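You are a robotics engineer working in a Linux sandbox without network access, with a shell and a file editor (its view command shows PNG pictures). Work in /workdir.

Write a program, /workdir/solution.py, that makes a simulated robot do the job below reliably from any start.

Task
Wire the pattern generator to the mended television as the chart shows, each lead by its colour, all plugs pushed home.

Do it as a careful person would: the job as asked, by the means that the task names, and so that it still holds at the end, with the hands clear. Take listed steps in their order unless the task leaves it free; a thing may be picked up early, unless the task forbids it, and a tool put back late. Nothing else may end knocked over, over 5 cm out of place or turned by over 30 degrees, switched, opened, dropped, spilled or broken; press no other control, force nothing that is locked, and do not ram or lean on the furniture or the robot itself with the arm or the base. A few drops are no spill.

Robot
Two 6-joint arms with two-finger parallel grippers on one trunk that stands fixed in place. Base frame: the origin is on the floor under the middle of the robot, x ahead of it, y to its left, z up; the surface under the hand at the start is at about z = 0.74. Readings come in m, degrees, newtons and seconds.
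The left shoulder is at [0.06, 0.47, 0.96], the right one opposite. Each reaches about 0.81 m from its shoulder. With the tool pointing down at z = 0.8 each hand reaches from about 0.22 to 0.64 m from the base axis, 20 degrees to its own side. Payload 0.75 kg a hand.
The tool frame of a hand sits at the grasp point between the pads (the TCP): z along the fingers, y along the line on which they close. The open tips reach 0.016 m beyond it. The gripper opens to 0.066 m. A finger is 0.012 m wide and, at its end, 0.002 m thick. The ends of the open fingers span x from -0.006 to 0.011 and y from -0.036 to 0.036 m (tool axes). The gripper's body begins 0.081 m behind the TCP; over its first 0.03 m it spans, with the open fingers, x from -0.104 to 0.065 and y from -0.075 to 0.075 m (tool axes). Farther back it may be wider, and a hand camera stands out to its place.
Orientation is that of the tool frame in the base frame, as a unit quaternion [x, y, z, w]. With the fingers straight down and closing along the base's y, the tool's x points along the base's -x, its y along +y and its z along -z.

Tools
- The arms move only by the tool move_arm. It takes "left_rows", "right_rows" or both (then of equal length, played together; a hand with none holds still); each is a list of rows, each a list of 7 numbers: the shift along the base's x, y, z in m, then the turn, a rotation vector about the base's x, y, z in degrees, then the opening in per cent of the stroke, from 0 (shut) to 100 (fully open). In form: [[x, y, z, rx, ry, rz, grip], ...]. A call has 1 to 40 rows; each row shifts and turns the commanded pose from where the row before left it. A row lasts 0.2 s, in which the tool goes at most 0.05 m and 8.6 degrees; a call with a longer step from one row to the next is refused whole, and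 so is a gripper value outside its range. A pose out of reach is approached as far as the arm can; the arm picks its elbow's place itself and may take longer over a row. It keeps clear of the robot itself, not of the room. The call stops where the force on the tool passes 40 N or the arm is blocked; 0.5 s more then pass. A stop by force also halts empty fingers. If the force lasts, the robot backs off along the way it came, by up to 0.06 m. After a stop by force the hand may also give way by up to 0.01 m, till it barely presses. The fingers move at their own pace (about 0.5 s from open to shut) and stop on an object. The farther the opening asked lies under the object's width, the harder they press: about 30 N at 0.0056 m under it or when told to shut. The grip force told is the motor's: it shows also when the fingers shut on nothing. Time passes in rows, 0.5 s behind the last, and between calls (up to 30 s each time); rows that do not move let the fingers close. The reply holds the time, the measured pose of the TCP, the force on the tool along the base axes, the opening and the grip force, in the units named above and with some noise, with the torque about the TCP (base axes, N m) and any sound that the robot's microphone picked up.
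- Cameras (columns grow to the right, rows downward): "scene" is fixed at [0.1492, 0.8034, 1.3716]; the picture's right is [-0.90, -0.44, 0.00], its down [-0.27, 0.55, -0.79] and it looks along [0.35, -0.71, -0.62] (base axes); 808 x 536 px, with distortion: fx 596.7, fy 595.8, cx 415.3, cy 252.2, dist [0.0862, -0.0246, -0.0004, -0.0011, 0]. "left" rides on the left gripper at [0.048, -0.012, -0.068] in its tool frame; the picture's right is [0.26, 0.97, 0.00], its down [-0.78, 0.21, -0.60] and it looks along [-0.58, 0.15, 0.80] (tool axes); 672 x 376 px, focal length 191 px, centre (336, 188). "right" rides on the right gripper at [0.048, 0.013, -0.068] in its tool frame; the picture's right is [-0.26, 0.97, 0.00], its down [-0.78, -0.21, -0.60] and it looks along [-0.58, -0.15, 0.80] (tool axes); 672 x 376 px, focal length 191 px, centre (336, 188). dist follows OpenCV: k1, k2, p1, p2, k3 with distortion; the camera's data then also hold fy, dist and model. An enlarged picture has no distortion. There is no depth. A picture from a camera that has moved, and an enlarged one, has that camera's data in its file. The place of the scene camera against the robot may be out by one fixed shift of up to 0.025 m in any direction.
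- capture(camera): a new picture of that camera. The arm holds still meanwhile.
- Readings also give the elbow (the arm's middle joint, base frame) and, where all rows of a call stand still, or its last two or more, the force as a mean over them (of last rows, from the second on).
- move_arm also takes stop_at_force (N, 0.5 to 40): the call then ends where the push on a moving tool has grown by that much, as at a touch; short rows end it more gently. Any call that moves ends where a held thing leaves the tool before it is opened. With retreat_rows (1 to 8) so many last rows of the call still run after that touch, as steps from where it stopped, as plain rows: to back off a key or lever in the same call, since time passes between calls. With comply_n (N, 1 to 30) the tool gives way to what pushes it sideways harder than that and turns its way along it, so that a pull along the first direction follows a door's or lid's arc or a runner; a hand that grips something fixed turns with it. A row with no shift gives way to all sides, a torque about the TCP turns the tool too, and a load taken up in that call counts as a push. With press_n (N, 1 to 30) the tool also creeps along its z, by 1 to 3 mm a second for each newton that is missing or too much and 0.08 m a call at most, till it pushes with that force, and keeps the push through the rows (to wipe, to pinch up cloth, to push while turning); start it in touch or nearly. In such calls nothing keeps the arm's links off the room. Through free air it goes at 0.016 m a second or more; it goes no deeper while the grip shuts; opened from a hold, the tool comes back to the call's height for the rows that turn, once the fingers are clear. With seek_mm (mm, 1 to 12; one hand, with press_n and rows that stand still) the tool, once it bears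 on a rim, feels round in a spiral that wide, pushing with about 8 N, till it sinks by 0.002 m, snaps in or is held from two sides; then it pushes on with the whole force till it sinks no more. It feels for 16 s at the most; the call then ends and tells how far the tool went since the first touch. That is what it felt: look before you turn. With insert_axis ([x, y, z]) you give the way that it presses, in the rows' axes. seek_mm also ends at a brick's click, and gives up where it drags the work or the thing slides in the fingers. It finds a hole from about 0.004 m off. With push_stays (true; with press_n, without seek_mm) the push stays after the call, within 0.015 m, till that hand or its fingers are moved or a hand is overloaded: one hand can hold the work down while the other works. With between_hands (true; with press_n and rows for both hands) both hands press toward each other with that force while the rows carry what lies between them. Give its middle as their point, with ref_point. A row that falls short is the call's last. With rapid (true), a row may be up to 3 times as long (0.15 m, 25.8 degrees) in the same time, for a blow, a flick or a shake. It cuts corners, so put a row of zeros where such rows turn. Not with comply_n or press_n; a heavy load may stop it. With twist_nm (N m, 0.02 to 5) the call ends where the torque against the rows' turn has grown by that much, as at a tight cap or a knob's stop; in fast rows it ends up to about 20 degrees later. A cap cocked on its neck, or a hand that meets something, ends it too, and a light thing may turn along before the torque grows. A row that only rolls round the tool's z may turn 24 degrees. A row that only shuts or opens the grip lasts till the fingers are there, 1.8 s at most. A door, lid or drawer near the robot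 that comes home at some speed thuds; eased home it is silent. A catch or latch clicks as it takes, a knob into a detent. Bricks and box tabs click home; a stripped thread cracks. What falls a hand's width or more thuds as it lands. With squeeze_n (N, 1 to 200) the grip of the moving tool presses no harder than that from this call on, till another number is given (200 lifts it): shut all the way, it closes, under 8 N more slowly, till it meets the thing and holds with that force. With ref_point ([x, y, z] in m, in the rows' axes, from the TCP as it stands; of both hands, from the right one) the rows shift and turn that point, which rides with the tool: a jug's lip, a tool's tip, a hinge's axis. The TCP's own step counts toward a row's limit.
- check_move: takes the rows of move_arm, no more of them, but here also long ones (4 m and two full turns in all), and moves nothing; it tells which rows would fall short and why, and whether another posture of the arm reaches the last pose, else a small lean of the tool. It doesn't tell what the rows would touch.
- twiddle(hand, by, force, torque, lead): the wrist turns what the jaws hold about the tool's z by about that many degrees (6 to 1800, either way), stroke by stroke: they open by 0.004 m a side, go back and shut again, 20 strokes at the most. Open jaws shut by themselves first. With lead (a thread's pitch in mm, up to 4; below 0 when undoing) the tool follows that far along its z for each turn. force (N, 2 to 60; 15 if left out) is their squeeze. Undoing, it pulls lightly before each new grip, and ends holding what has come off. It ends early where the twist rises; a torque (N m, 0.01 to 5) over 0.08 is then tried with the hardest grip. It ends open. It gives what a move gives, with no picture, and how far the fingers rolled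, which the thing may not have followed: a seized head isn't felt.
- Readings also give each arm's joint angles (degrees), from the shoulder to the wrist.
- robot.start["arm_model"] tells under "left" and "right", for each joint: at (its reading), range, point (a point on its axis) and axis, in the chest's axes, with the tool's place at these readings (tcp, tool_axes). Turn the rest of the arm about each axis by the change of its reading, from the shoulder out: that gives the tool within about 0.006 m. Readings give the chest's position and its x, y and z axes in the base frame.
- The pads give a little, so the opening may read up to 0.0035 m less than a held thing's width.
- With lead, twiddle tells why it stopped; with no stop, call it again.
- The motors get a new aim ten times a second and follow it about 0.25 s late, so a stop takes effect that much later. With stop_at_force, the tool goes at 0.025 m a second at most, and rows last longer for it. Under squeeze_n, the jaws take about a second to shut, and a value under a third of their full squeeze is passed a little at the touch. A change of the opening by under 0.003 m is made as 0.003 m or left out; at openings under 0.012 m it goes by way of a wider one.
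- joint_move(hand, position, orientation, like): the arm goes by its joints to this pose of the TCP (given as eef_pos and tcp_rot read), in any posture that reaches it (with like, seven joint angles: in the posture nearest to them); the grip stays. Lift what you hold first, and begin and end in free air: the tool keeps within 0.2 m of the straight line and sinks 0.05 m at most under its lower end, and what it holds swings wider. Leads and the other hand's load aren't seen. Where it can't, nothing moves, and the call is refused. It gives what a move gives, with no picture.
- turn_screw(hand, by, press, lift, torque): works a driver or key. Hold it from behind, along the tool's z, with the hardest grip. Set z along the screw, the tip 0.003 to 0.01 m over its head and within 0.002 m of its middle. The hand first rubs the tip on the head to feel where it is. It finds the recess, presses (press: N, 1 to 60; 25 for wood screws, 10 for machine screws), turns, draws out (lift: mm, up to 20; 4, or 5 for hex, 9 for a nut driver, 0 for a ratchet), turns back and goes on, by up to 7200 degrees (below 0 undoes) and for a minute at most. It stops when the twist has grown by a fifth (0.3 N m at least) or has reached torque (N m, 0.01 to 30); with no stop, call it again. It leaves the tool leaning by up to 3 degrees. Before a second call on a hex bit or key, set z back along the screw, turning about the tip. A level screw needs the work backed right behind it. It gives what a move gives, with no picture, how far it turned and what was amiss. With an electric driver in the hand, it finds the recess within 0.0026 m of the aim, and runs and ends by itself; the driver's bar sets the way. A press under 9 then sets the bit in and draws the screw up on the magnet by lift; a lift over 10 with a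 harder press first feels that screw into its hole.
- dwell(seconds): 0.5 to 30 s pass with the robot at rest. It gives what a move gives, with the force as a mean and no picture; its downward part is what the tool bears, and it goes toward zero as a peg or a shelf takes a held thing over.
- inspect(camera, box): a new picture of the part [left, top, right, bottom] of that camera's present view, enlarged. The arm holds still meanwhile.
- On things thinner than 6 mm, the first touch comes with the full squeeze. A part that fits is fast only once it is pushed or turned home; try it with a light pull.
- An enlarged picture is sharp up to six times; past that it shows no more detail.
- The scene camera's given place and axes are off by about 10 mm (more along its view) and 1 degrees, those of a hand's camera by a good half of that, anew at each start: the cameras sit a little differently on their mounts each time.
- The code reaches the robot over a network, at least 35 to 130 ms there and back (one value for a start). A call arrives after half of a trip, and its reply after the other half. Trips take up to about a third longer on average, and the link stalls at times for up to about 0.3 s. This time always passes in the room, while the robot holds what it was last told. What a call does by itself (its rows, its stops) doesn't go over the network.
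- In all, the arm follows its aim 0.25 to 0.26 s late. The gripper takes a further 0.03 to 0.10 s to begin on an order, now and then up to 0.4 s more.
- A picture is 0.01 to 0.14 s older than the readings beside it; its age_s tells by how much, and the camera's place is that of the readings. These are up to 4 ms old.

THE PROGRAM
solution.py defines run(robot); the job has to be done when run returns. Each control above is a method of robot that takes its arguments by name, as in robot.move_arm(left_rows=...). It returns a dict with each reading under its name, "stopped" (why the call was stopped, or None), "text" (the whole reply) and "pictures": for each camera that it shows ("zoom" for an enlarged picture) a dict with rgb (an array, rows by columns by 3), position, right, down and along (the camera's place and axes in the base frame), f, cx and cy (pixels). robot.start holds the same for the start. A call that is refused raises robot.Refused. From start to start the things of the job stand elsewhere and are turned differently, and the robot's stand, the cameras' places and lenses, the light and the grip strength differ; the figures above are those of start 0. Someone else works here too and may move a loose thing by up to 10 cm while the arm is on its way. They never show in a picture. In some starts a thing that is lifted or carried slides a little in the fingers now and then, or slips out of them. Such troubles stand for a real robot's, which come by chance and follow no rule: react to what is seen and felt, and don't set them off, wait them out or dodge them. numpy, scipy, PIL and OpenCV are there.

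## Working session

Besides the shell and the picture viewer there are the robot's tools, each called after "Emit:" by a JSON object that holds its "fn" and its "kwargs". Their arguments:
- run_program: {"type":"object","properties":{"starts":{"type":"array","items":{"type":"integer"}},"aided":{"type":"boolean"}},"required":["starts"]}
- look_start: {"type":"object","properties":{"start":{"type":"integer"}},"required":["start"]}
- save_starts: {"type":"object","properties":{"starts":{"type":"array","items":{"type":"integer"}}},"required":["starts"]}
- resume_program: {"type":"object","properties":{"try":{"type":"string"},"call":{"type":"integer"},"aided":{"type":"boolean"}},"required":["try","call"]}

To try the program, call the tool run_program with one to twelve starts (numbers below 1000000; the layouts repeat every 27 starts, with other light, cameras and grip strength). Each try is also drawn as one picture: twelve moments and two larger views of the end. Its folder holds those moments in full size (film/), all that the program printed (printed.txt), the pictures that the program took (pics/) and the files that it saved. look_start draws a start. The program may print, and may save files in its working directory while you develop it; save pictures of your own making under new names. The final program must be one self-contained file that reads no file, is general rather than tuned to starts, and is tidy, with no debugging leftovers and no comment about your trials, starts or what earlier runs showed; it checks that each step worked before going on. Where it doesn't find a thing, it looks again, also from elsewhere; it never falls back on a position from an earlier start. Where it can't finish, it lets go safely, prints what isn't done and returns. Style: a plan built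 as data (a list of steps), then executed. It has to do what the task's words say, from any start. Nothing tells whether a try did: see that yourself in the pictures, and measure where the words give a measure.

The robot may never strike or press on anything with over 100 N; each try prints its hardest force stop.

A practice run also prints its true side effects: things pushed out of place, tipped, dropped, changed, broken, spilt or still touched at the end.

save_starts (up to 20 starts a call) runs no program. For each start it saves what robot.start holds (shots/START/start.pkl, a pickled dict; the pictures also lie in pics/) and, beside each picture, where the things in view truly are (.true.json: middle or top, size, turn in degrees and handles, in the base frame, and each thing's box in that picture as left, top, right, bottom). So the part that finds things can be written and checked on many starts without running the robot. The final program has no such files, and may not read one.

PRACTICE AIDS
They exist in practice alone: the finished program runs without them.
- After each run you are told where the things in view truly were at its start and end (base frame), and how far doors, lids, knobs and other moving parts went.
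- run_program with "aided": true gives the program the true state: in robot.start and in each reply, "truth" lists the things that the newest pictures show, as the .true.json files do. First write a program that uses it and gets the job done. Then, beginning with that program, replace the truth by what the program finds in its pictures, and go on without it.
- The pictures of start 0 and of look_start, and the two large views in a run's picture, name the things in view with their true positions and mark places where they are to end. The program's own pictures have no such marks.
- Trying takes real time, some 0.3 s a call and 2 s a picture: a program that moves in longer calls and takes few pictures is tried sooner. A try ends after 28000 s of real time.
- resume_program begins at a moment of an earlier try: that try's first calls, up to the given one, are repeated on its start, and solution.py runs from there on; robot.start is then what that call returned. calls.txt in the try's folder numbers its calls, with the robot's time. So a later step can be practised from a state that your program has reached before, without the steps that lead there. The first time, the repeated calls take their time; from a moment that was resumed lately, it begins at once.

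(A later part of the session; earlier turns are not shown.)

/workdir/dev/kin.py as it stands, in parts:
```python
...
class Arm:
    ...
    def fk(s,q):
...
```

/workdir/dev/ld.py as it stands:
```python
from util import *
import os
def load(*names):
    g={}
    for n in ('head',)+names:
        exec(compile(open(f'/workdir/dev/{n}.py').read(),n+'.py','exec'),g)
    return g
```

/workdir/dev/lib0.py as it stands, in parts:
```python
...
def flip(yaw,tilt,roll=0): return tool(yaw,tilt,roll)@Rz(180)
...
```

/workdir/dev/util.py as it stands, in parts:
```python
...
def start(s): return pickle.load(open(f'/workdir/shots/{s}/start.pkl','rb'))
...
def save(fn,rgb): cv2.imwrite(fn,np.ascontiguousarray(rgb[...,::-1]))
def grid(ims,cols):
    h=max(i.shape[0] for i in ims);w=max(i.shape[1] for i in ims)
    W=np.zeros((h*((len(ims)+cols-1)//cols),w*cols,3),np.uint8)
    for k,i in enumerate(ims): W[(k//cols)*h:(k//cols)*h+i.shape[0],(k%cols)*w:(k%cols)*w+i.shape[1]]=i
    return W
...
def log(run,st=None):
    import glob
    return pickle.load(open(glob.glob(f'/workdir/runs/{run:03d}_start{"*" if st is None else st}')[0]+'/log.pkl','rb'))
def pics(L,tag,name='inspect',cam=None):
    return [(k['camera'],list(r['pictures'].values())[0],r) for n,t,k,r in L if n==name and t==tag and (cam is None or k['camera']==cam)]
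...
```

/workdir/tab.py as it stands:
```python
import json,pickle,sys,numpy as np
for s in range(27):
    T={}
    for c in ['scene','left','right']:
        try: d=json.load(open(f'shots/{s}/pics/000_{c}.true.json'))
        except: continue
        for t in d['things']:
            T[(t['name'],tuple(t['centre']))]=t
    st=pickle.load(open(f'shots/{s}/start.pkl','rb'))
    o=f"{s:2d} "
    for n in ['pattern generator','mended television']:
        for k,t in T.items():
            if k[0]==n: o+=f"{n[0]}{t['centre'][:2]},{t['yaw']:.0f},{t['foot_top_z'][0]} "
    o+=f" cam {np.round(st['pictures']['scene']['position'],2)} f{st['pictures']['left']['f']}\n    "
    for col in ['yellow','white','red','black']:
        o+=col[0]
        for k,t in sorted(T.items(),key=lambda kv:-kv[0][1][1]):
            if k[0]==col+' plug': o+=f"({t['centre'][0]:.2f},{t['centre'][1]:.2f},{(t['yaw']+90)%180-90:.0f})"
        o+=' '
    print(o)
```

```bash
cd /workdir/dev; cat > an7.py <<'E'
from util import *
from kin import *
L=log(7)
s=start(9)
print(s['arm_model']['left'])
for h in ('left','right'):
    a=Arm(s['arm_model'][h])
    p=np.array([.40,.2,.86]) if h=='left' else np.array([.40,-.3,.86]); R=flip(0,30)
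    print(h)
    for n,t,k,r in L[1:]:
        if t=='s':
            d=np.array(k[h+'_rows'][0]); p=p+d[:3]; R=Rot.from_rotvec(np.radians(d[3:6])).as_matrix()@R
        q=np.array(r[h+'_joint angles'])
        pm=np.array(r[h+'_eef_pos']);Rm=Rot.from_quat(r[h+'_tcp_rot']).as_matrix()
        J=a.fk(q)[2]
        e=np.r_[p-pm,Rot.from_matrix(R@Rm.T).as_rotvec()]
        dq=np.degrees(np.linalg.solve(J,e))
        F=np.r_[r[h+'_ft_force'],r[h+'_ft_torque']]
        if h=='left': print(t,r['t'],(e[:3]*1e3).round(1),np.degrees(e[3:]).round(1),'dq',dq.round(2),'tau',(J.T@F).round(2),F[:3])
E
python an7.py | cut -c1-260 | head -130
```

```text
{'at': [60.23, 13.76, 0.0, 69.79, 0.03, 97.4, 59.97], 'range': [[-175.0, 175.0], [-104.0, 70.0], [0.0, 0.0], [2.0, 178.0], [-175.0, 175.0], [-105.0, 126.0], [-175.0, 175.0]], 'point': [[0.06, 0.47, -0.048], [0.06, 0.47, 0.0], [0.06, 0.47, 0.0], [0.1241, 0.3579
left
t 6.9 [ 1.9 -3.   2.7] [-2.1 -1.8 -0.7] dq [-0.04 -0.84  1.35 -2.48 -2.88  2.58] tau [ 0.33  0.63 -1.83 -0.21 -1.05  0.03] [ 5.2 -5.4 -3. ]
d 8.5 [ 1.9 -3.2  2.6] [-2.  -1.8 -0.8] dq [-0.03 -0.82  1.34 -2.49 -2.91  2.5 ] tau [ 0.42  0.48 -1.87 -0.21 -1.    0.02] [ 4.9 -5.5 -2.5]
d 12.0 [ 2.  -3.5  2.4] [-2.  -1.9 -0.8] dq [ 0.03 -0.76  1.34 -2.74 -2.96  2.77] tau [ 0.6   0.43 -1.62 -0.13 -0.95  0.  ] [ 3.9 -5.1 -2.2]
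s 12.8 [ 3.1 -4.1  2.7] [-2.1 -1.8 -0.7] dq [-0.07 -0.6   0.97 -2.35 -2.78  2.4 ] tau [ 0.39  0.6  -1.01 -0.05 -0.64  0.05] [ 2.9 -3.8 -2.3]
s 13.5 [ 4.4 -5.1  2.5] [-2.2 -1.8 -0.6] dq [-0.15 -0.38  0.64 -2.22 -2.83  2.33] tau [ 0.37  0.97  0.35  0.08 -0.09 -0.05] [ 0.2 -1.3 -2.3]
s 14.3 [ 4.9 -5.8  1.9] [-2.2 -1.8 -0.6] dq [-0.14 -0.18  0.47 -2.21 -2.85  2.34] tau [-0.32  1.19  1.67  0.16  0.7  -0.05] [-1.7  2.1 -1.8]
s 15.0 [ 4.3 -4.9 -0.2] [-2.  -1.6 -0.6] dq [-0.14  0.02  0.63 -2.32 -2.93  2.39] tau [-0.16  0.9   1.84  0.23  0.75 -0.02] [-3.   2.7 -1.1]
s 15.8 [ 3.8 -5.4 -1.6] [-2.  -1.5 -0.5] dq [-0.07  0.22  0.61 -2.28 -2.99  2.6 ] tau [-0.85  0.6   2.19  0.09  1.23 -0.08] [-3.2  4.9  0.2]
s 16.5 [ 4.5 -4.6 -2.4] [-1.7 -1.4 -0.6] dq [-0.2   0.39  0.5  -2.2  -2.88  2.28] tau [-0.3   0.29  2.14  0.21  1.2  -0.07] [-4.6  4.3  1.1]
s 17.3 [ 2.4 -4.6 -2.4] [-1.7 -1.4 -0.6] dq [ 0.04  0.19  0.84 -2.34 -2.87  2.65] tau [-0.35 -0.08  0.81  0.01  0.6  -0.02] [-1.7  2.2  1. ]
s 18.0 [ 0.7 -4.1 -2.4] [-1.6 -1.4 -0.8] dq [ 0.21 -0.02  1.17 -2.51 -2.84  2.73] tau [-0.04 -0.42 -1.1  -0.14 -0.29  0.04] [ 2.2 -1.9  0.7]
s 18.8 [ 0.3 -2.5 -2.3] [-1.4 -1.4 -0.9] dq [ 0.12 -0.2   1.45 -2.65 -2.87  2.66] tau [ 0.38 -0.3  -1.23 -0.07 -0.54  0.05] [ 2.  -2.9  0.1]
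s 19.5 [ 0.9 -2.2 -1. ] [-1.6 -1.4 -0.8] dq [-0.01 -0.37  1.39 -2.44 -2.83  2.43] tau [-0.03 -0.1  -1.31 -0.12 -0.58  0.08] [ 3.2 -2.7 -0.6]
s 20.3 [ 0.7 -2.9  0.5] [-1.7 -1.6 -0.7] dq [ 0.14 -0.55  1.4  -2.66 -2.74  2.82] tau [ 0.06  0.14 -1.62 -0.19 -0.87  0.07] [ 4.3 -3.7 -1.7]
s 21.1 [ 0.4 -2.2  1.1] [-1.7 -1.8 -0.7] dq [ 0.16 -0.74  1.61 -2.93 -2.78  3.06] tau [-0.26  0.19 -2.08 -0.28 -1.1   0.09] [ 6.1 -4.2 -2.3]
s 21.8 [ 1.3 -3.7  3. ] [-2.  -1.8 -0.8] dq [ 0.09 -0.87  1.32 -2.48 -2.79  2.57] tau [ 0.42  0.23 -2.32 -0.22 -1.36  0.07] [ 5.6 -5.8 -2.6]
s 22.6 [ 1.2 -3.4  3.2] [-2.  -1.8 -0.8] dq [ 0.08 -0.93  1.38 -2.5  -2.78  2.57] tau [ 0.8   0.32 -2.52 -0.16 -1.54  0.06] [ 5.6 -7.  -2.9]
s 23.3 [ 0.9 -3.5  3.4] [-2.  -1.8 -0.8] dq [ 0.13 -0.98  1.39 -2.51 -2.73  2.61] tau [ 0.24  0.19 -2.28 -0.24 -1.21  0.07] [ 5.7 -5.5 -2.3]
s 24.1 [ 0.5 -3.3  3.7] [-2.  -1.8 -0.8] dq [ 0.16 -1.08  1.47 -2.53 -2.69  2.65] tau [ 0.48  0.51 -2.08 -0.19 -1.3   0.04] [ 5.3 -5.8 -3.2]
s 24.8 [ 2.5 -3.2  3.5] [-2.  -1.8 -0.6] dq [-0.04 -0.82  1.1  -2.46 -2.57  2.46] tau [ 0.67  0.71 -1.36 -0.07 -1.08  0.02] [ 3.5 -4.8 -3.3]
s 25.6 [ 3.5 -5.1  3.6] [-2.2 -1.8 -0.6] dq [-0.04 -0.61  0.73 -2.22 -2.64  2.37] tau [ 0.48  1.85  0.86  0.23 -0.23 -0.04] [ 0.2 -1.5 -4.7]
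s 26.3 [ 5.  -4.8  3. ] [-2.2 -1.8 -0.5] dq [-0.24 -0.41  0.56 -2.21 -2.73  2.31] tau [-0.46  1.37  1.36  0.09  0.32 -0.03] [-0.3  1.8 -3.1]
s 27.1 [ 4.3 -5.5  1.7] [-2.1 -1.6 -0.6] dq [-0.11 -0.19  0.48 -2.12 -2.68  2.27] tau [-0.13  1.14  1.67  0.2   0.61 -0.05] [-2.1  2.  -1.8]
s 27.8 [ 3.1 -4.8  1.8] [-2.1 -1.6 -0.7] dq [-0.05 -0.4   0.8  -2.2  -2.77  2.32] tau [ 0.06  1.01  0.58  0.08  0.12 -0.04] [ 0.2 -0.5 -2.1]
s 28.6 [ 2.2 -2.5  1.6] [-1.9 -1.6 -0.6] dq [-0.11 -0.62  1.22 -2.45 -2.74  2.49] tau [ 0.69  0.15 -1.66 -0.09 -0.88  0.04] [ 3.3 -5.  -1.4]
s 29.3 [ 2.6 -3.   2.9] [-1.9 -1.8 -0.8] dq [-0.1  -0.76  1.17 -2.47 -2.75  2.36] tau [ 0.33  0.76 -1.61 -0.11 -0.95  0.08] [ 4.8 -5.2 -3.2]
s 30.1 [ 2.6 -2.6  3.3] [-1.9 -1.9 -0.8] dq [-0.11 -0.87  1.28 -2.66 -2.78  2.51] tau [ 0.71  0.99 -1.59  0.01 -1.09  0.08] [ 4.5 -6.1 -3.8]
s 30.8 [ 2.6 -2.6  3.7] [-2.  -1.9 -0.8] dq [-0.15 -0.96  1.32 -2.59 -2.87  2.43] tau [ 0.68  0.51 -2.13 -0.11 -1.21  0.06] [ 5.2 -6.4 -2.8]
s 31.6 [ 2.5 -2.4  4. ] [-2.  -1.8 -0.8] dq [-0.21 -1.02  1.29 -2.34 -2.8   2.15] tau [ 0.86  0.75 -1.81  0.   -1.16  0.09] [ 4.4 -6.4 -3.3]
s 32.3 [ 2.5 -4.5  3.9] [-1.9 -1.8 -0.8] dq [ 0.06 -0.74  0.87 -2.29 -2.46  2.27] tau [ 0.62  0.96 -1.   -0.01 -0.94  0.02] [ 3.2 -4.3 -3.7]
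s 33.1 [ 2.9 -6.2  3.8] [-2.  -1.8 -0.6] dq [ 0.21 -0.5   0.51 -2.2  -2.26  2.39] tau [ 0.2   1.74  1.14  0.25 -0.15 -0.03] [-0.2 -0.1 -4.5]
s 33.9 [ 3.3 -5.5  2.4] [-2.  -1.8 -0.5] dq [ 0.1  -0.34  0.61 -2.41 -2.49  2.66] tau [-0.49  1.46  2.22  0.2   0.64 -0.05] [-2.3  3.6 -2.9]
s 34.6 [ 3.4 -5.6  1.1] [-2.  -1.6 -0.5] dq [ 0.04 -0.14  0.56 -2.29 -2.61  2.57] tau [-0.2   1.2   1.77  0.17  0.44 -0.09] [-2.   2.6 -2.4]
s 35.4 [ 2.9 -5.5 -0.5] [-1.8 -1.5 -0.4] dq [ 0.14  0.12  0.52 -2.39 -2.46  2.88] tau [-0.48  0.89  2.37  0.26  0.85 -0.03] [-3.7  4.7 -1.2]
s 36.1 [ 2.8 -5.5 -1.9] [-1.7 -1.4 -0.4] dq [ 0.15  0.33  0.5  -2.38 -2.5   2.8 ] tau [-0.28  0.15  1.91  0.18  0.83 -0.08] [-4.1  4.5  0.7]
s 36.9 [ 2.6 -5.2 -3.1] [-1.7 -1.3 -0.4] dq [ 0.1   0.44  0.58 -2.34 -2.65  2.78] tau [-0.52  0.08  2.2   0.19  1.03 -0.05] [-4.6  5.6  1. ]
s 37.6 [ 2.7 -5.4 -2.3] [-1.7 -1.3 -0.4] dq [ 0.11  0.37  0.49 -2.2  -2.51  2.62] tau [-0.55  0.12  1.97  0.15  0.95 -0.07] [-3.8  5.1  0.9]
s 38.4 [ 2.8 -5.2 -1.9] [-1.7 -1.3 -0.4] dq [ 0.08  0.31  0.49 -2.14 -2.48  2.51] tau [-0.79  0.26  2.17  0.16  1.05 -0.04] [-3.7  5.7  0.6]
s 39.1 [ 1.5 -4.6 -2. ] [-1.5 -1.3 -0.6] dq [ 0.19  0.15  0.77 -2.27 -2.47  2.51] tau [-0.3   0.4   2.02  0.19  0.81 -0.07] [-3.9  4.5  0. ]
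s 39.9 [ 1.5 -2.5 -2. ] [-1.5 -1.3 -0.6] dq [-0.02 -0.09  1.14 -2.35 -2.68  2.44] tau [-0.15 -0.24  0.39 -0.03  0.23 -0.04] [-1.1  1.6  0.8]
s 40.6 [ 1.5 -1.4 -1.5] [-1.6 -1.4 -0.7] dq [-0.14 -0.33  1.45 -2.53 -2.92  2.53] tau [ 0.52 -0.41 -1.4  -0.16 -0.55 -0.  ] [ 2.  -3.4  0.4]
s 41.4 [ 2.7 -1.8  0.7] [-1.8 -1.6 -0.8] dq [-0.24 -0.56  1.36 -2.54 -3.01  2.28] tau [ 0.44 -0.12 -1.95 -0.14 -0.88  0.09] [ 3.9 -5.  -0.8]
s 42.1 [ 2.4 -2.4  2.2] [-1.9 -1.8 -0.9] dq [-0.14 -0.77  1.37 -2.59 -2.94  2.37] tau [ 0.77  0.1  -2.23 -0.14 -1.17  0.06] [ 4.5 -6.3 -1.7]
s 42.9 [ 2.4 -2.5  4.2] [-2.  -1.8 -0.5] dq [-0.11 -0.98  1.2  -2.29 -2.55  2.35] tau [ 0.57  0.98 -1.09 -0.1  -1.   -0.03] [ 3.6 -4.4 -3.8]
s 43.6 [ 2.5 -2.7  4.8] [-2.1 -1.8 -0.5] dq [-0.13 -1.06  1.17 -2.13 -2.56  2.29] tau [ 0.47  1.48 -0.39 -0.02 -0.92 -0.07] [ 2.9 -3.2 -5. ]
s 44.4 [ 3.1 -3.2  5.1] [-2.1 -1.9 -0.6] dq [-0.12 -1.01  1.05 -2.21 -2.56  2.23] tau [ 0.55  1.52 -0.35  0.06 -0.91 -0.03] [ 2.7 -3.4 -5. ]
s 45.1 [ 3.5 -3.7  6. ] [-2.1 -2.  -0.5] dq [-0.06 -1.03  0.9  -2.23 -2.4   2.33] tau [ 0.16  1.53  0.12  0.01 -0.59 -0.05] [ 2.2 -1.8 -4.7]
s 45.9 [ 3.6 -3.8  5.7] [-2.1 -1.9 -0.5] dq [-0.1  -0.96  0.81 -1.99 -2.39  2.09] tau [ 0.81  1.8   0.04  0.19 -0.86 -0.03] [ 1.7 -3.4 -5.5]
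s 46.6 [ 4.2 -4.2  5.5] [-2.1 -2.  -0.5] dq [-0.09 -0.85  0.72 -2.15 -2.43  2.23] tau [ 0.25  1.47  0.33  0.06 -0.5  -0.05] [ 1.4 -1.4 -4.4]
s 47.4 [ 3.9 -4.4  3.3] [-2.2 -2.  -0.5] dq [-0.08 -0.63  0.91 -2.41 -2.87  2.63] tau [ 0.13  1.03  0.29  0.14 -0.15  0.03] [ 0.8 -1.2 -2.6]
s 48.2 [ 3.4 -4.1  1. ] [-2.1 -1.8 -0.6] dq [-0.1  -0.37  0.99 -2.38 -3.01  2.58] tau [-0.05  0.3   0.13  0.07  0.13  0.04] [ 0.2 -0.4 -0.4]
s 48.9 [ 2.6 -3.2 -1.3] [-1.7 -1.5 -0.7] dq [-0.09 -0.11  1.08 -2.42 -2.94  2.45] tau [-0.29 -0.18  0.13  0.05  0.35  0.07] [-0.3  0.6  1. ]
s 49.7 [ 1.8 -2.8 -3.8] [-1.6 -1.3 -0.7] dq [-0.08  0.14  1.22 -2.46 -3.07  2.61] tau [-0.03 -0.66 -0.12  0.04  0.3   0.05] [-0.9  0.4  2.2]
s 50.4 [ 0.9 -1.9 -5.2] [-1.3 -1.1 -0.6] dq [ 0.    0.28  1.3  -2.61 -2.85  2.81] tau [-0.19 -1.41 -1.25 -0.24 -0.    0.03] [ 1.  -0.6  3.5]
s 51.2 [ 0.9 -1.6 -5.8] [-1.4 -1.1 -0.7] dq [-0.07  0.27  1.46 -2.7  -3.14  2.8 ] tau [ 0.21 -1.41 -1.26 -0.14 -0.09  0.05] [ 0.3 -1.3  3.5]
s 51.9 [ 1.  -1.9 -5.3] [-1.2 -1.  -0.8] dq [-0.07  0.31  1.25 -2.49 -2.87  2.44] tau [ 0.05 -1.4  -1.47 -0.19 -0.17  0.05] [ 1.2 -1.5  3.3]
s 52.7 [ 1.  -1.9 -5.5] [-1.4 -1.1 -0.7] dq [-0.06  0.3   1.36 -2.77 -3.05  2.85] tau [ 0.2  -1.33 -1.15 -0.11 -0.07  0.05] [ 0.2 -1.2  3.3]
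s 53.4 [ 1.2 -1.9 -5.2] [-1.2 -1.  -0.7] dq [-0.08  0.35  1.18 -2.57 -2.8   2.6 ] tau [-0.21 -1.14 -1.07 -0.19  0.04  0.04] [ 1.1 -0.7  2.9]
s 54.2 [ 1.  -2.1 -4.5] [-1.4 -1.1 -0.6] dq [-0.03  0.23  1.24 -2.72 -2.83  2.9 ] tau [-0.1  -1.32 -0.82 -0.11  0.17  0.06] [-0.1 -0.1  3.5]
s 54.9 [ 1.2 -2.2 -2.3] [-1.3 -1.1 -0.6] dq [ 0.    0.02  1.02 -2.38 -2.38  2.46] tau [ 0.26 -0.15 -0.22 -0.1  -0.18 -0.08] [ 0.  -0.4  0.1]
s 55.7 [ 2.  -2.5 -0.1] [-1.5 -1.3 -0.5] dq [-0.08 -0.24  0.94 -2.21 -2.38  2.28] tau [ 0.35  0.34 -0.18  0.02 -0.42 -0.02] [ 0.5 -1.1 -1.5]
s 56.4 [ 2.8 -3.3  2.4] [-1.9 -1.6 -0.5] dq [-0.08 -0.56  0.93 -2.32 -2.5   2.43] tau [ 0.12  1.39  0.44  0.12 -0.37 -0.01] [ 1.1 -0.9 -4. ]
s 57.2 [ 3.5 -4.5  4.5] [-2.1 -1.9 -0.6] dq [-0.03 -0.76  0.79 -2.32 -2.5   2.41] tau [-0.13  1.82  0.53  0.04 -0.38 -0.04] [ 2.1 -0.9 -5.2]
s 58.0 [ 3.8 -5.1  4.5] [-1.9 -2.  -0.8] dq [ 0.07 -0.65  0.66 -2.52 -2.38  2.37] tau [ 0.36  1.9   0.96  0.19 -0.33 -0.08] [ 0.3 -0.8 -5.1]
s 58.8 [ 4.4 -5.6  4.4] [-1.8 -1.9 -0.5] dq [ 0.08 -0.45  0.3  -2.24 -2.05  2.27] tau [-0.08  1.36  0.8   0.28 -0.18  0.09] [ 0.3  0.1 -3.7]
s 59.5 [ 4.2 -6.   2.8] [-1.8 -1.6 -0.7] dq [ 0.05 -0.2   0.2  -1.95 -2.12  1.92] tau [-0.44  1.31  1.7   0.34  0.37  0.06] [-1.4  2.6 -2.8]
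s 60.3 [ 2.6 -6.1  0. ] [-1.8 -1.6 -0.8] dq [ 0.21 -0.05  0.64 -2.32 -2.63  2.48] tau [-0.23  0.56  1.48  0.15  0.46 -0.05] [-2.4  3.  -0.9]
s 61.0 [ 2.5 -6.1 -0.4] [-1.6 -1.5 -0.8] dq [ 0.26  0.1   0.47 -2.2  -2.32  2.33] tau [-0.18  0.55  1.81  0.47  0.61  0.09] [-3.6  3.4 -0.5]
s 62.0 [ 2.5 -5.6 -0.8] [-1.1 -1.4 -0.7] dq [ 0.32  0.3   0.21 -2.11 -1.77  2.16] tau [-0.65  0.24  1.26  0.14  0.56  0.02] [-1.7  3.5  0. ]
s 62.8 [ 2.8 -5.4 -1.3] [-1.9 -1.4 -0.5] dq [ 0.05  0.12  0.59 -2.   -2.63  2.44] tau [-0.39  0.24  1.1   0.06  0.74 -0.02] [-1.8  2.3  0.5]
s 63.5 [ 1.8 -3.2 -1.3] [-1.5 -1.  -0.5] dq [-0.07 -0.06  0.77 -1.65 -2.34  1.89] tau [-0.15 -0.57 -0.65 -0.09  0.05  0.07] [ 0.8 -0.7  1.5]
s 64.3 [ 1.8 -1.9 -1.4] [-1.7 -1.  -0.5] dq [-0.25 -0.24  1.09 -1.72 -2.67  1.89] tau [ 0.51 -0.59 -1.37 -0.26 -0.44 -0.07] [ 1.7 -3.   1. ]
s 65.1 [ 2.7 -1.8 -0.3] [-1.9 -1.3 -0.4] dq [-0.33 -0.35  1.1  -1.95 -2.77  2.13] tau [ 0.65 -0.07 -1.87 -0.28 -0.89 -0.04] [ 3.6 -5.  -0.9]
s 65.9 [ 1.7 -2.3  0.4] [-2.1 -1.5 -0.6] dq [-0.16 -0.61  1.44 -2.33 -3.08  2.57] tau [ 0.69  0.53 -1.61 -0.27 -0.94 -0.09] [ 4.  -5.3 -2.4]
s 66.6 [ 2.6 -2.6  2.4] [-2.  -1.5 -0.5] dq [-0.21 -0.69  1.09 -2.07 -2.67  2.16] tau [ 0.71  0.35 -1.81 -0.18 -1.    0.  ] [ 4.  -5.6 -2.1]
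s 67.4 [ 2.8 -2.6  2.7] [-2.4 -1.5 -0.5] dq [-0.35 -0.84  1.25 -1.96 -3.06  2.16] tau [ 0.5   0.61 -1.62 -0.25 -0.91 -0.04] [ 4.4 -5.2 -2.7]
s 68.1 [ 2.2 -3.4  2.8] [-1.9 -1.7 -0.5] dq [-0.01 -0.67  1.03 -2.35 -2.52  2.57] tau [ 0.72  0.66 -1.79 -0.22 -1.08 -0.06] [ 4.6 -5.9 -3. ]
s 68.9 [ 2.4 -3.2  3.1] [-2.3 -1.8 -0.4] dq [-0.13 -0.83  1.27 -2.48 -2.98  2.81] tau [ 1.03  0.62 -1.99 -0.18 -1.22 -0.05] [ 4.5 -6.8 -3. ]
s 69.6 [ 3.  -1.9  3.8] [-1.9 -1.8 -0.4] dq [-0.2  -0.84  1.13 -2.58 -2.5   2.59] tau [ 0.59  0.47 -2.02 -0.09 -1.12  0.07] [ 4.9 -6.1 -2.6]
s 70.4 [ 3.9 -4.6  3.6] [-2.2 -1.9 -0.4] dq [-0.08 -0.57  0.77 -2.53 -2.68  2.78] tau [ 0.22  1.2   0.83  0.12 -0.11 -0.07] [-0.3  0.  -3.1]
s 71.2 [ 4.  -5.1  3.5] [-1.8 -1.9 -0.4] dq [ 0.08 -0.37  0.47 -2.58 -2.22  2.71] tau [-0.1   1.23  0.32  0.07 -0.34  0.01] [ 1.5 -0.6 -3.7]
s 71.9 [ 3.4 -5.9  2.7] [-1.7 -1.8 -0.5] dq [ 0.23 -0.2   0.34 -2.47 -2.04  2.62] tau [-0.53  0.85  1.4   0.25  0.39  0.07] [-1.3  2.7 -1.7]
s 72.7 [ 2.6 -5.7  0.4] [-1.6 -1.6 -0.6] dq [ 0.26  0.01  0.52 -2.51 -2.29  2.78] tau [-0.51  0.54  1.47  0.11  0.52 -0.04] [-1.9  3.4 -0.8]
s 73.4 [ 2.6 -5.6  0.3] [-1.6 -1.1 -0.5] dq [ 0.07  0.05  0.26 -1.49 -2.11  1.71] tau [-0.13  0.63  1.09  0.13  0.27 -0.01] [-1.5  1.8 -1.3]
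s 74.2 [ 3.8 -5.2  0.1] [-1.9 -1.2 -0.6] dq [-0.15  0.04  0.36 -1.53 -2.54  1.61] tau [ 0.08  0.7   1.35  0.17  0.6  -0.05] [-2.4  1.5 -0.7]
s 75.0 [ 4.8 -4.2 -0.6] [-2.  -1.4 -0.4] dq [-0.32  0.06  0.56 -1.84 -2.92  2.01] tau [-0.02  0.81  1.94  0.27  0.62 -0.04] [-3.5  3.2 -1.2]
s 75.7 [ 4.4 -5.5  0.3] [-1.8 -1.8 -0.6] dq [ 0.05  0.07  0.44 -2.3  -2.63  2.38] tau [-0.2   0.58  1.49  0.15  0.71 -0.03] [-2.5  2.5 -0.4]
s 76.5 [ 4.3 -5.3  0.2] [-1.8 -1.3 -0.5] dq [-0.14  0.11  0.21 -1.35 -2.42  1.38] tau [ 0.07  0.21  1.35  0.15  0.65 -0.06] [-3.2  2.4  0.5]
s 77.2 [ 3.7 -4.7 -1.3] [-1.6 -1.3 -0.5] dq [-0.06  0.19  0.47 -1.64 -2.62  1.74] tau [-0.26  0.52  1.86  0.14  1.04 -0.05] [-3.4  3.3  0.3]
s 78.0 [ 2.3 -4.7 -2.1] [-1.6 -1.3 -0.7] dq [ 0.05  0.15  0.72 -1.73 -2.75  1.78] tau [-0.46  0.06  0.85  0.12  0.52  0.06] [-1.4  2.3  0.5]
s 78.8 [ 0.9 -3.7 -3.1] [-1.3 -1.2 -0.9] dq [ 0.14  0.11  1.02 -1.97 -2.72  1.88] tau [ 0.1  -1.06 -1.3  -0.16 -0.25  0.03] [ 1.3 -1.6  2.4]
s 79.6 [ 0.9 -3.4 -3.2] [-1.5 -1.5 -0.7] dq [ 0.21  0.03  1.32 -2.68 -3.02  2.84] tau [-0.28 -0.35 -0.47 -0.03 -0.07  0.08] [ 1.  -0.2  0.7]
s 80.3 [ 0.9 -3.3 -2.6] [-1.5 -1.3 -0.5] dq [ 0.15  0.01  1.15 -2.38 -2.73  2.73] tau [ 0.57 -0.91 -1.83 -0.14 -0.64  0.03] [ 2.1 -3.7  1.6]
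s 81.2 [ 1.  -2.9 -2.8] [-1.6 -1.1 -0.8] dq [-0.04 -0.04  1.18 -2.06 -2.88  2.14] tau [ 0.33 -0.52 -1.28 -0.09 -0.46  0.05] [ 1.8 -2.7  0.8]
s 82.0 [ 1.1 -2.9 -2.7] [-1.6 -1.6 -0.7] dq [ 0.14 -0.07  1.43 -3.07 -3.04  3.29] tau [-0.19 -0.78 -1.37 -0.18 -0.32  0.08] [ 2.4 -1.7  1.4]
s 82.8 [ 0.2 -2.6 -2.3] [-1.3 -1.3 -0.8] dq [ 0.16 -0.12  1.32 -2.7  -2.62  2.71] tau [ 0.1  -0.64 -1.5  -0.2  -0.7   0.04] [ 2.6 -2.2  0.4]
s 83.7 [-0.2 -3.5 -2.3] [-1.6 -1.5 -0.7] dq [ 0.29 -0.14  1.39 -2.97 -2.78  3.36] tau [-0.05 -0.51 -1.4  -0.17 -0.39  0.07] [ 2.7 -2.4  0.7]
s 84.5 [ 0.  -2.4 -2.5] [-1.5 -1.2 -0.7] dq [ 0.11 -0.13  1.37 -2.73 -2.64  3.  ] tau [ 0.45 -1.26 -1.89 -0.17 -0.52  0.1 ] [ 1.7 -3.2  2.4]
s 85.2 [ 0.6 -2.6 -1.8] [-1.4 -1.7 -0.8] dq [ 0.23 -0.18  1.5  -3.67 -2.74  3.79] tau [ 0.46 -0.15 -1.28 -0.05 -0.53  0.04] [ 2.2 -3.5 -0.1]
s 86.0 [ 0.6 -2.5 -1.7] [-1.3 -1.2 -0.7] dq [ 0.08 -0.13  1.17 -2.6  -2.42  2.66] tau [ 0.3  -0.45 -1.37 -0.12 -0.44  0.06] [ 2.1 -3.   0.6]
s 86.7 [ 1.5 -2.7 -1.2] [-1.6 -1.1 -0.2] dq [-0.05 -0.07  0.86 -2.09 -2.27  2.61] tau [ 0.47  0.25 -0.92 -0.11 -0.48 -0.03] [ 2.  -3.2 -1.1]
s 87.6 [ 4.1 -3.8  0.1] [-1.9 -1.4 -0.4] dq [-0.25 -0.05  0.62 -2.22 -2.64  2.41] tau [ 0.13  0.94  1.65  0.23  0.34 -0.09] [-2.7  2.3 -1.8]
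s 88.3 [ 4.1 -5.3  1. ] [-1.9 -1.4 -0.5] dq [-0.11 -0.02  0.32 -1.87 -2.41  2.02] tau [ 0.38  0.64  0.47  0.07  0.12 -0.08] [-0.7 -0.7 -1.1]
s 89.1 [ 3.3 -4.5 -0.4] [-1.8 -1.5 -0.6] dq [-0.05 -0.02  0.72 -2.36 -2.73  2.51] tau [ 0.03  1.02  2.14  0.31  0.61 -0.08] [-3.7  3.3 -1.6]
s 90.0 [ 3.  -4.8 -1.6] [-1.8 -1.5 -0.6] dq [ 0.03  0.13  0.76 -2.5  -2.83  2.79] tau [-0.44  0.26  1.88  0.1   0.82 -0.09] [-3.5  4.6  0.3]
s 90.7 [ 3.4 -4.9 -1.6] [-1.7 -1.5 -0.4] dq [ 0.05  0.25  0.58 -2.5  -2.6   2.88] tau [-0.18  0.4   1.8   0.2   0.67 -0.08] [-3.5  3.8 -0.1]
s 91.5 [ 3.1 -4.9 -2. ] [-1.7 -1.5 -0.1] dq [ 0.15  0.34  0.53 -2.6  -2.4   3.28] tau [-0.63  0.66  2.32  0.19  0.97 -0.09] [-3.6  5.2 -0.4]
s 92.2 [ 2.7 -4.6 -2.1] [-1.4 -1.4 -0.2] dq [ 0.2   0.37  0.48 -2.48 -2.15  2.96] tau [-0.87  0.01  1.41  0.1   0.74  0.02] [-2.1  4.5  0.7]
s 93.0 [ 3.  -5.3 -2.2] [-1.4 -1.3 -0.6] dq [ 0.14  0.43  0.35 -2.16 -2.26  2.33] tau [-0.41  0.07  1.85  0.3   0.84  0.03] [-4.   4.6  0.9]
s 93.7 [ 2.3 -4.5 -2.1] [-1.3 -1.3 -0.9] dq [ 0.1   0.21  0.67 -2.22 -2.46  2.04] tau [-0.13 -0.31  0.71  0.13  0.62  0.04] [-2.3  1.8  1.7]
s 94.5 [ 1.8 -2.7 -2.1] [-1.2 -1.2 -0.7] dq [ 0.01  0.09  0.84 -2.17 -2.27  2.08] tau [-0.05 -0.39 -0.36 -0.06  0.1   0.02] [ 0.3 -0.4  1.2]
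s 95.3 [ 2.1 -2.8 -1.9] [-1.6 -1.3 -0.6] dq [-0.07 -0.03  1.02 -2.3  -2.68  2.43] tau [-0.03 -0.24 -0.12 -0.07  0.06 -0.03] [0.  0.1 0.7]
s 96.1 [ 2.2 -1.6 -1.7] [-1.2 -1.2 -0.9] dq [-0.18 -0.07  0.99 -2.13 -2.43  1.74] tau [ 0.77 -0.64 -1.68 -0.01 -0.68  0.1 ] [ 1.7 -4.2  0.9]
s 96.9 [ 1.8 -2.4 -1.7] [-1.9 -1.4 -0.5] dq [-0.12 -0.22  1.31 -2.47 -3.03  2.8 ] tau [ 0.26 -0.13 -0.77 -0.11 -0.29 -0.01] [ 1.3 -2.   0. ]
s 97.8 [ 2.1 -1.6 -1.4] [-1.7 -1.3 -0.6] dq [-0.26 -0.28  1.29 -2.24 -2.95  2.3 ] tau [ 0.66 -0.38 -1.6  -0.13 -0.69  0.01] [ 2.3 -4.1  0.2]
s 98.5 [ 2.4 -2.3 -0.2] [-1.7 -1.5 -0.7] dq [-0.17 -0.35  1.21 -2.5  -2.88  2.41] tau [ 0.52 -0.19 -1.65 -0.1  -0.74  0.06] [ 2.9 -4.3 -0.4]
s 99.3 [ 2.3 -1.9 -0.1] [-1.9 -1.5 -0.8] dq [-0.25 -0.47  1.37 -2.47 -3.09  2.34] tau [ 0.73 -0.29 -1.45 -0.17 -0.61 -0.04] [ 2.  -4.   0.1]
s 100.0 [ 1.8 -2.2  0.1] [-2.  -1.5 -0.8] dq [-0.22 -0.56  1.47 -2.41 -3.21  2.33] tau [ 0.96  0.09 -1.8  -0.2  -1.   -0.06] [ 3.2 -5.5 -1.4]
s 100.8 [ 2.5 -3.2  2.4] [-1.8 -1.6 -0.8] dq [-0.09 -0.6   1.01 -2.29 -2.6   2.08] tau [ 0.7  -0.09 -2.6  -0.15 -1.3   0.1 ] [ 5.2 -6.7 -1.5]
s 101.5 [ 2.3 -3.4  2.4] [-1.8 -1.6 -0.2] dq [ 0.05 -0.49  0.84 -2.36 -2.21  2.8 ] tau [ 0.18  0.37 -1.1  -0.03 -0.73  0.07] [ 3.1 -3.1 -2. ]
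s 102.3 [ 2.2 -3.8  2.3] [-1.7 -1.5 -0.3] dq [ 0.07 -0.44  0.73 -2.14 -2.14  2.52] tau [-0.25  0.63 -0.49 -0.04 -0.51  0.05] [ 2.8 -1.3 -2.5]
s 103.0 [ 3.2 -5.3  2.2] [-1.6 -1.8 -0.6] dq [ 0.19 -0.22  0.5  -2.53 -2.18  2.62] tau [-0.24  0.77  1.35  0.28  0.33  0.05] [-1.8  2.3 -1.5]
s 103.8 [ 2.9 -5.4  1.7] [-1.6 -1.5 -0.7] dq [ 0.15 -0.16  0.42 -2.12 -2.13  2.16] tau [-0.35  1.03  1.25  0.27  0.2   0.08] [-0.9  1.9 -2.4]
d 105.3 [ 2.4 -5.1  1.4] [-1.6 -1.5 -0.7] dq [ 0.17 -0.2   0.56 -2.21 -2.2   2.29] tau [-0.51  0.47  0.75  0.11  0.19  0.06] [-0.3  1.9 -1.1]
right
```

```bash
cd /workdir/dev; cat fit_plug.py; cat e3.py; cat tab.py 2>/dev/null | head -20; python - <<'E'
from util import *
L=log(5,0)
for n,t,k,r in L: 
    if n!='move_arm': print(n,t,k, end=' | ')
ims=[p['rgb'] for tag in('black','yellow') for nm in ('capture','inspect') for c,p,r in pics(L,tag,nm)][:6]
save('/tmp/a.png',grid(ims,2))
E
```

```text
from ld import *
globals().update(load('v_core'))
from scipy.optimize import least_squares
A=log(5,0);B=log(5,9)
def outline(T,s):
    # plug frame: origin at tip, x forward
    eye=inv(T)[:3,3]; up=unit(eye*[0,1,1]); side=np.cross(up,[1,0,0]); X=np.array([1.,0,0]); parts=[]
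    d=np.linalg.norm(eye[1:])
    for (a,ra),(b,rb),n in(((s['rp']+.5,s['rp']),(s['c']-2,s['rp']),8),((s['c']+.5,s['rc']),(s['b']-1,s['rc']),4),((s['b']+.5,s['rb']),(s['e']-.5,s['rb']),22),((s['e']+.3,s['rb']-(s['rb']-s['rf'])*.3/(s['f']-s['e'])),(s['f'],s['rf']),4),((s['f']+1,s['r1']),(s['L']-.5,s['r2']),8)):
        for k in(-1,1):
            pt=lambda a,r:(-a*X+r*(k*side+up*r/d/1e3))/1e3
            parts.append(segment(pt(a,ra),pt(b,rb),n))
    for a,r,n in((s['b'],s['rb'],12),(s['c'],s['rc'],8),(s['L'],s['r2'],4)):
        an=np.linspace(-1.1,1.1,n)[:,None];sp=up*np.cos(an)+side*np.sin(an)
        parts.append(((-a*X+r*sp)/1e3,np.cross(sp,X)))
    fw=unit(np.cross(side,unit(eye)));an=np.linspace(-1,1,7)[:,None];sp=fw*np.cos(an)+side*np.sin(an)
    parts.append(((-s['rp']*X+s['rp']*sp)/1e3,side*np.cos(an)-fw*np.sin(an)))
    P,t=joined(parts);return apply(T,P),t@T[:3,:3].T
pk={'black':[((254,50),(196,272)),((541-400,7),(594-400,236)),((331,425-376),(254,666-376)),((551-400,461-376),(613-400,670-376))],
'yellow':[((1053-800,28),(1009-800,281)),((1325-1200,1),(1405-1200,249)),((1137-800,415-376),(1031-800,673-376)),((1352-1200,446-376),(1408-1200,679-376))]}
ims=[]
for col,s in(('black',dict(L=52,rp=2.4,c=8,rc=5.7,b=14,rb=7,e=40,f=44,rf=4.8,r1=3.6,r2=2.7)),('yellow',dict(L=56,rp=1.6,c=14,rc=5,b=20,rb=6.2,e=44,f=48,rf=4.5,r1=3.5,r2=2.7))):
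    keys=list(s);s0=np.array(list(s.values()),float);sv=s0.copy();S=[]
    cs=[pics(L,col)[i][1] for L in(A,B) for i in(0,3)]
    for c,(a,b) in zip(cs,pk[col]):
        v=View(c);up=np.array([c['right'][2],c['down'][2],c['along'][2]]);r=v.rays(np.array([a,b])+[136,0]);p=r/-(r@up)[:,None];p*=s['L']/1e3/np.linalg.norm(p[0]-p[1])
        x=unit(p[0]-p[1]);y=unit(np.cross(up,x));S.append((v,frame(np.stack([x,y,np.cross(x,y)],1),p[0])))
    X=np.zeros((4,5));pose=lambda T,x:nudge(T,np.r_[x[:3],0,x[3]*10,x[4]*10]*1e-3)
    for reach in(7,5,4,3,2,2):
        obs=[]
        for (v,T),x in zip(S,X):
            px,n=outline_in(v,*outline(pose(T,x),dict(zip(keys,sv))));o,st=v.find_edges(px,n,reach)
            obs.append((px+n*o[:,None],n,v.inside(px)*st/(st+1)*(st>.45)))
        def res(z):
            sv=z[:len(keys)];Xx=z[len(keys):].reshape(-1,5)
            return np.concatenate([((v.project(outline(pose(T,x),dict(zip(keys,sv)))[0])-tg)*n).sum(1)*w for (v,T),x,(tg,n,w) in zip(S,Xx,obs)]+[(sv-s0)*.2,[(sv[0]-s0[0])*30],Xx[:,3]*.03])
        r=least_squares(res,np.r_[sv,X.ravel()],loss='soft_l1',f_scale=.3,max_nfev=30);sv=r.x[:len(keys)];X=r.x[len(keys):].reshape(-1,5)
    print(col,{k:round(float(x),2) for k,x in zip(keys,sv)},np.median(abs(r.fun)),'pitch',X[:,3]*.573)
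    for (v,T),x in list(zip(S,X))[1:3]:
        im=cv2.resize(v.rgb,None,fx=2,fy=2,interpolation=cv2.INTER_CUBIC);px=v.project(outline(pose(T,x),dict(zip(keys,sv)))[0])*2+.5
        for u in px: cv2.circle(im,tuple(int(round(k)) for k in u),1,(0,255,0),-1)
        m=int(px[:,0].mean());ims.append(im[:640,m-150:m+150])
save('/tmp/a.png',grid(ims,4))
def run(robot):
    b=B(robot); T=truth(robot)
    def zoom(h,P,half,tag,cam=None):
        cam=cam or h
        c=b.call('capture',tag,camera=cam)['pictures'][cam]; H,W=c['rgb'].shape[:2]
        u,v=proj(c,P); hv=half*H/W
        u=np.clip(u,half,W-half);v=np.clip(v,hv,H-hv)
        b.call('inspect',tag,camera=cam,box=[int(u-half),int(v-hv),int(u+half),int(v+hv)])
    try:
        g=T['pattern generator'][0];t=T['mended television'][0]
        gy=g['yaw']+90;ty=t['yaw']+90
        gp=np.r_[g['centre'][:2],.79]-Rz(gy)@[.076,0,0]; tp=np.r_[t['centre'][:2],.79]-Rz(ty)@[.136,0,0]
        L=np.array([.36,.3,.90]);Rr=np.array([.36,-.4,.90])
        b.go('t',left=(L,flip(90,10),100),right=(Rr,flip(-90,10),100))
        for gr in(100,50,18):
            b.go('g',left=(L,flip(90,10),gr),right=(Rr,flip(-90,10),gr),still=4)
            for h in('left','right'):
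                b.call('capture','fing',camera=h); b.call('inspect','fing',camera=h,box=[236,110,436,222])
            if gr!=50: zoom('left',L+[0,0,.09],130,'hand','scene')
        b.go('t',left=(L+[0,0,.03],flip(0,10),40),right=(Rr+[0,0,.03],flip(0,10),40))
        zoom('left',L+[0,0,.12],130,'hand','scene')
        for d,y,z,dy,tl in((.12,0,.10,0,45),(.08,0,.04,0,45),(.08,.05,.05,-15,40),(.09,-.03,.06,15,50),(.05,0,.02,0,30)):
            b.go('a',left=(gp-Rz(gy)@[d,-y-.02,-z],flip(gy+dy,tl),30),right=(tp-Rz(ty)@[d,y+.02,-z],flip(ty-dy,tl),30))
            zoom('left',gp,200,'gen');zoom('right',tp,200,'tv')
        b.go('up',left=(np.array([.36,.25,.90]),flip(20,30),60),right=(np.array([.36,-.25,.90]),flip(0,30),60))
        for col in('black','yellow'):
            P=sorted([p for p in T[col+' plug']],key=lambda p:-p['centre'][1]); pl=np.array(P[0]['centre']);pr=np.array(P[1]['centre'])
            for d,z,tl in((.035,.05,30),(.0,.06,15),(.07,.05,30)):
                b.go('pl',left=(pl+[0,-d,z],flip(90,tl),80),right=(pr+[0,d,z],flip(-90,tl),80))
                zoom('left',pl,110,col);zoom('right',pr,110,col)
    finally: b.save()
capture fing {'camera': 'left'} | inspect fing {'camera': 'left', 'box': [236, 110, 436, 222]} | capture fing {'camera': 'right'} | inspect fing {'camera': 'right', 'box': [236, 110, 436, 222]} | capture hand {'camera': 'scene'} | inspect hand {'camera': 'scene', 'box': [314, 134, 574, 307]} | capture fing {'camera': 'left'} | inspect fing {'camera': 'left', 'box': [236, 110, 436, 222]} | capture fing {'camera': 'right'} | inspect fing {'camera': 'right', 'box': [236, 110, 436, 222]} | capture fing {'camera': 'left'} | inspect fing {'camera': 'left', 'box': [236, 110, 436, 222]} | capture fing {'camera': 'right'} | inspect fing {'camera':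 'right', 'box': [236, 110, 436, 222]} | capture hand {'camera': 'scene'} | inspect hand {'camera': 'scene', 'box': [314, 134, 574, 307]} | capture hand {'camera': 'scene'} | inspect hand {'camera': 'scene', 'box': [315, 112, 575, 284]} | capture gen {'camera': 'left'} | inspect gen {'camera': 'left', 'box': [164, 0, 564, 223]} | capture tv {'camera': 'right'} | inspect tv {'camera': 'right', 'box': [104, 0, 504, 223]} | capture gen {'camera': 'left'} | inspect gen {'camera': 'left', 'box': [182, 0, 582, 223]} | capture tv {'camera': 'right'} | inspect tv {'camera': 'right', 'box': [89, 0, 489, 223]} | capture gen {'camera': 'left'} | inspect gen {'camera': 'left', 'box': [225, 0, 625, 223]} | capture tv {'camera': 'right'} | inspect tv {'camera': 'right', 'box': [48, 0, 448, 223]} | capture gen {'camera': 'left'} | inspect gen {'camera': 'left', 'box': [162, 0, 562, 223]} | capture tv {'camera': 'right'} | inspect tv {'camera': 'right', 'box': [108, 0, 508, 223]} | capture gen {'camera': 'left'} | inspect gen {'camera': 'left', 'box': [211, 0, 611, 223]} | capture tv {'camera': 'right'} | inspect tv {'camera': 'right', 'box': [58, 0, 458, 223]} | capture black {'camera': 'left'} | inspect black {'camera': 'left', 'box': [230, 72, 450, 195]} | capture black {'camera': 'right'} | inspect black {'camera': 'right', 'box': [222, 72, 442, 195]} | capture black {'camera': 'left'} | inspect black {'camera': 'left', 'box': [222, 100, 442, 223]} | capture black {'camera': 'right'} | inspect black {'camera': 'right', 'box': [227, 104, 447, 227]} | capture black {'camera': 'left'} | inspect black {'camera': 'left', 'box': [243, 20, 463, 143]} | capture black {'camera': 'right'} | inspect black {'camera': 'right', 'box': [210, 24, 430, 147]} | capture yellow {'camera': 'left'} | inspect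 yellow {'camera': 'left', 'box': [230, 69, 450, 192]} | capture yellow {'camera': 'right'} | inspect yellow {'camera': 'right', 'box': [221, 72, 441, 195]} | capture yellow {'camera': 'left'} | inspect yellow {'camera': 'left', 'box': [221, 96, 441, 219]} | capture yellow {'camera': 'right'} | inspect yellow {'camera': 'right', 'box': [228, 108, 448, 231]} | capture yellow {'camera': 'left'} | inspect yellow {'camera': 'left', 'box': [241, 21, 461, 144]} | capture yellow {'camera': 'right'} | inspect yellow {'camera': 'right', 'box': [210, 21, 430, 144]} | 
```

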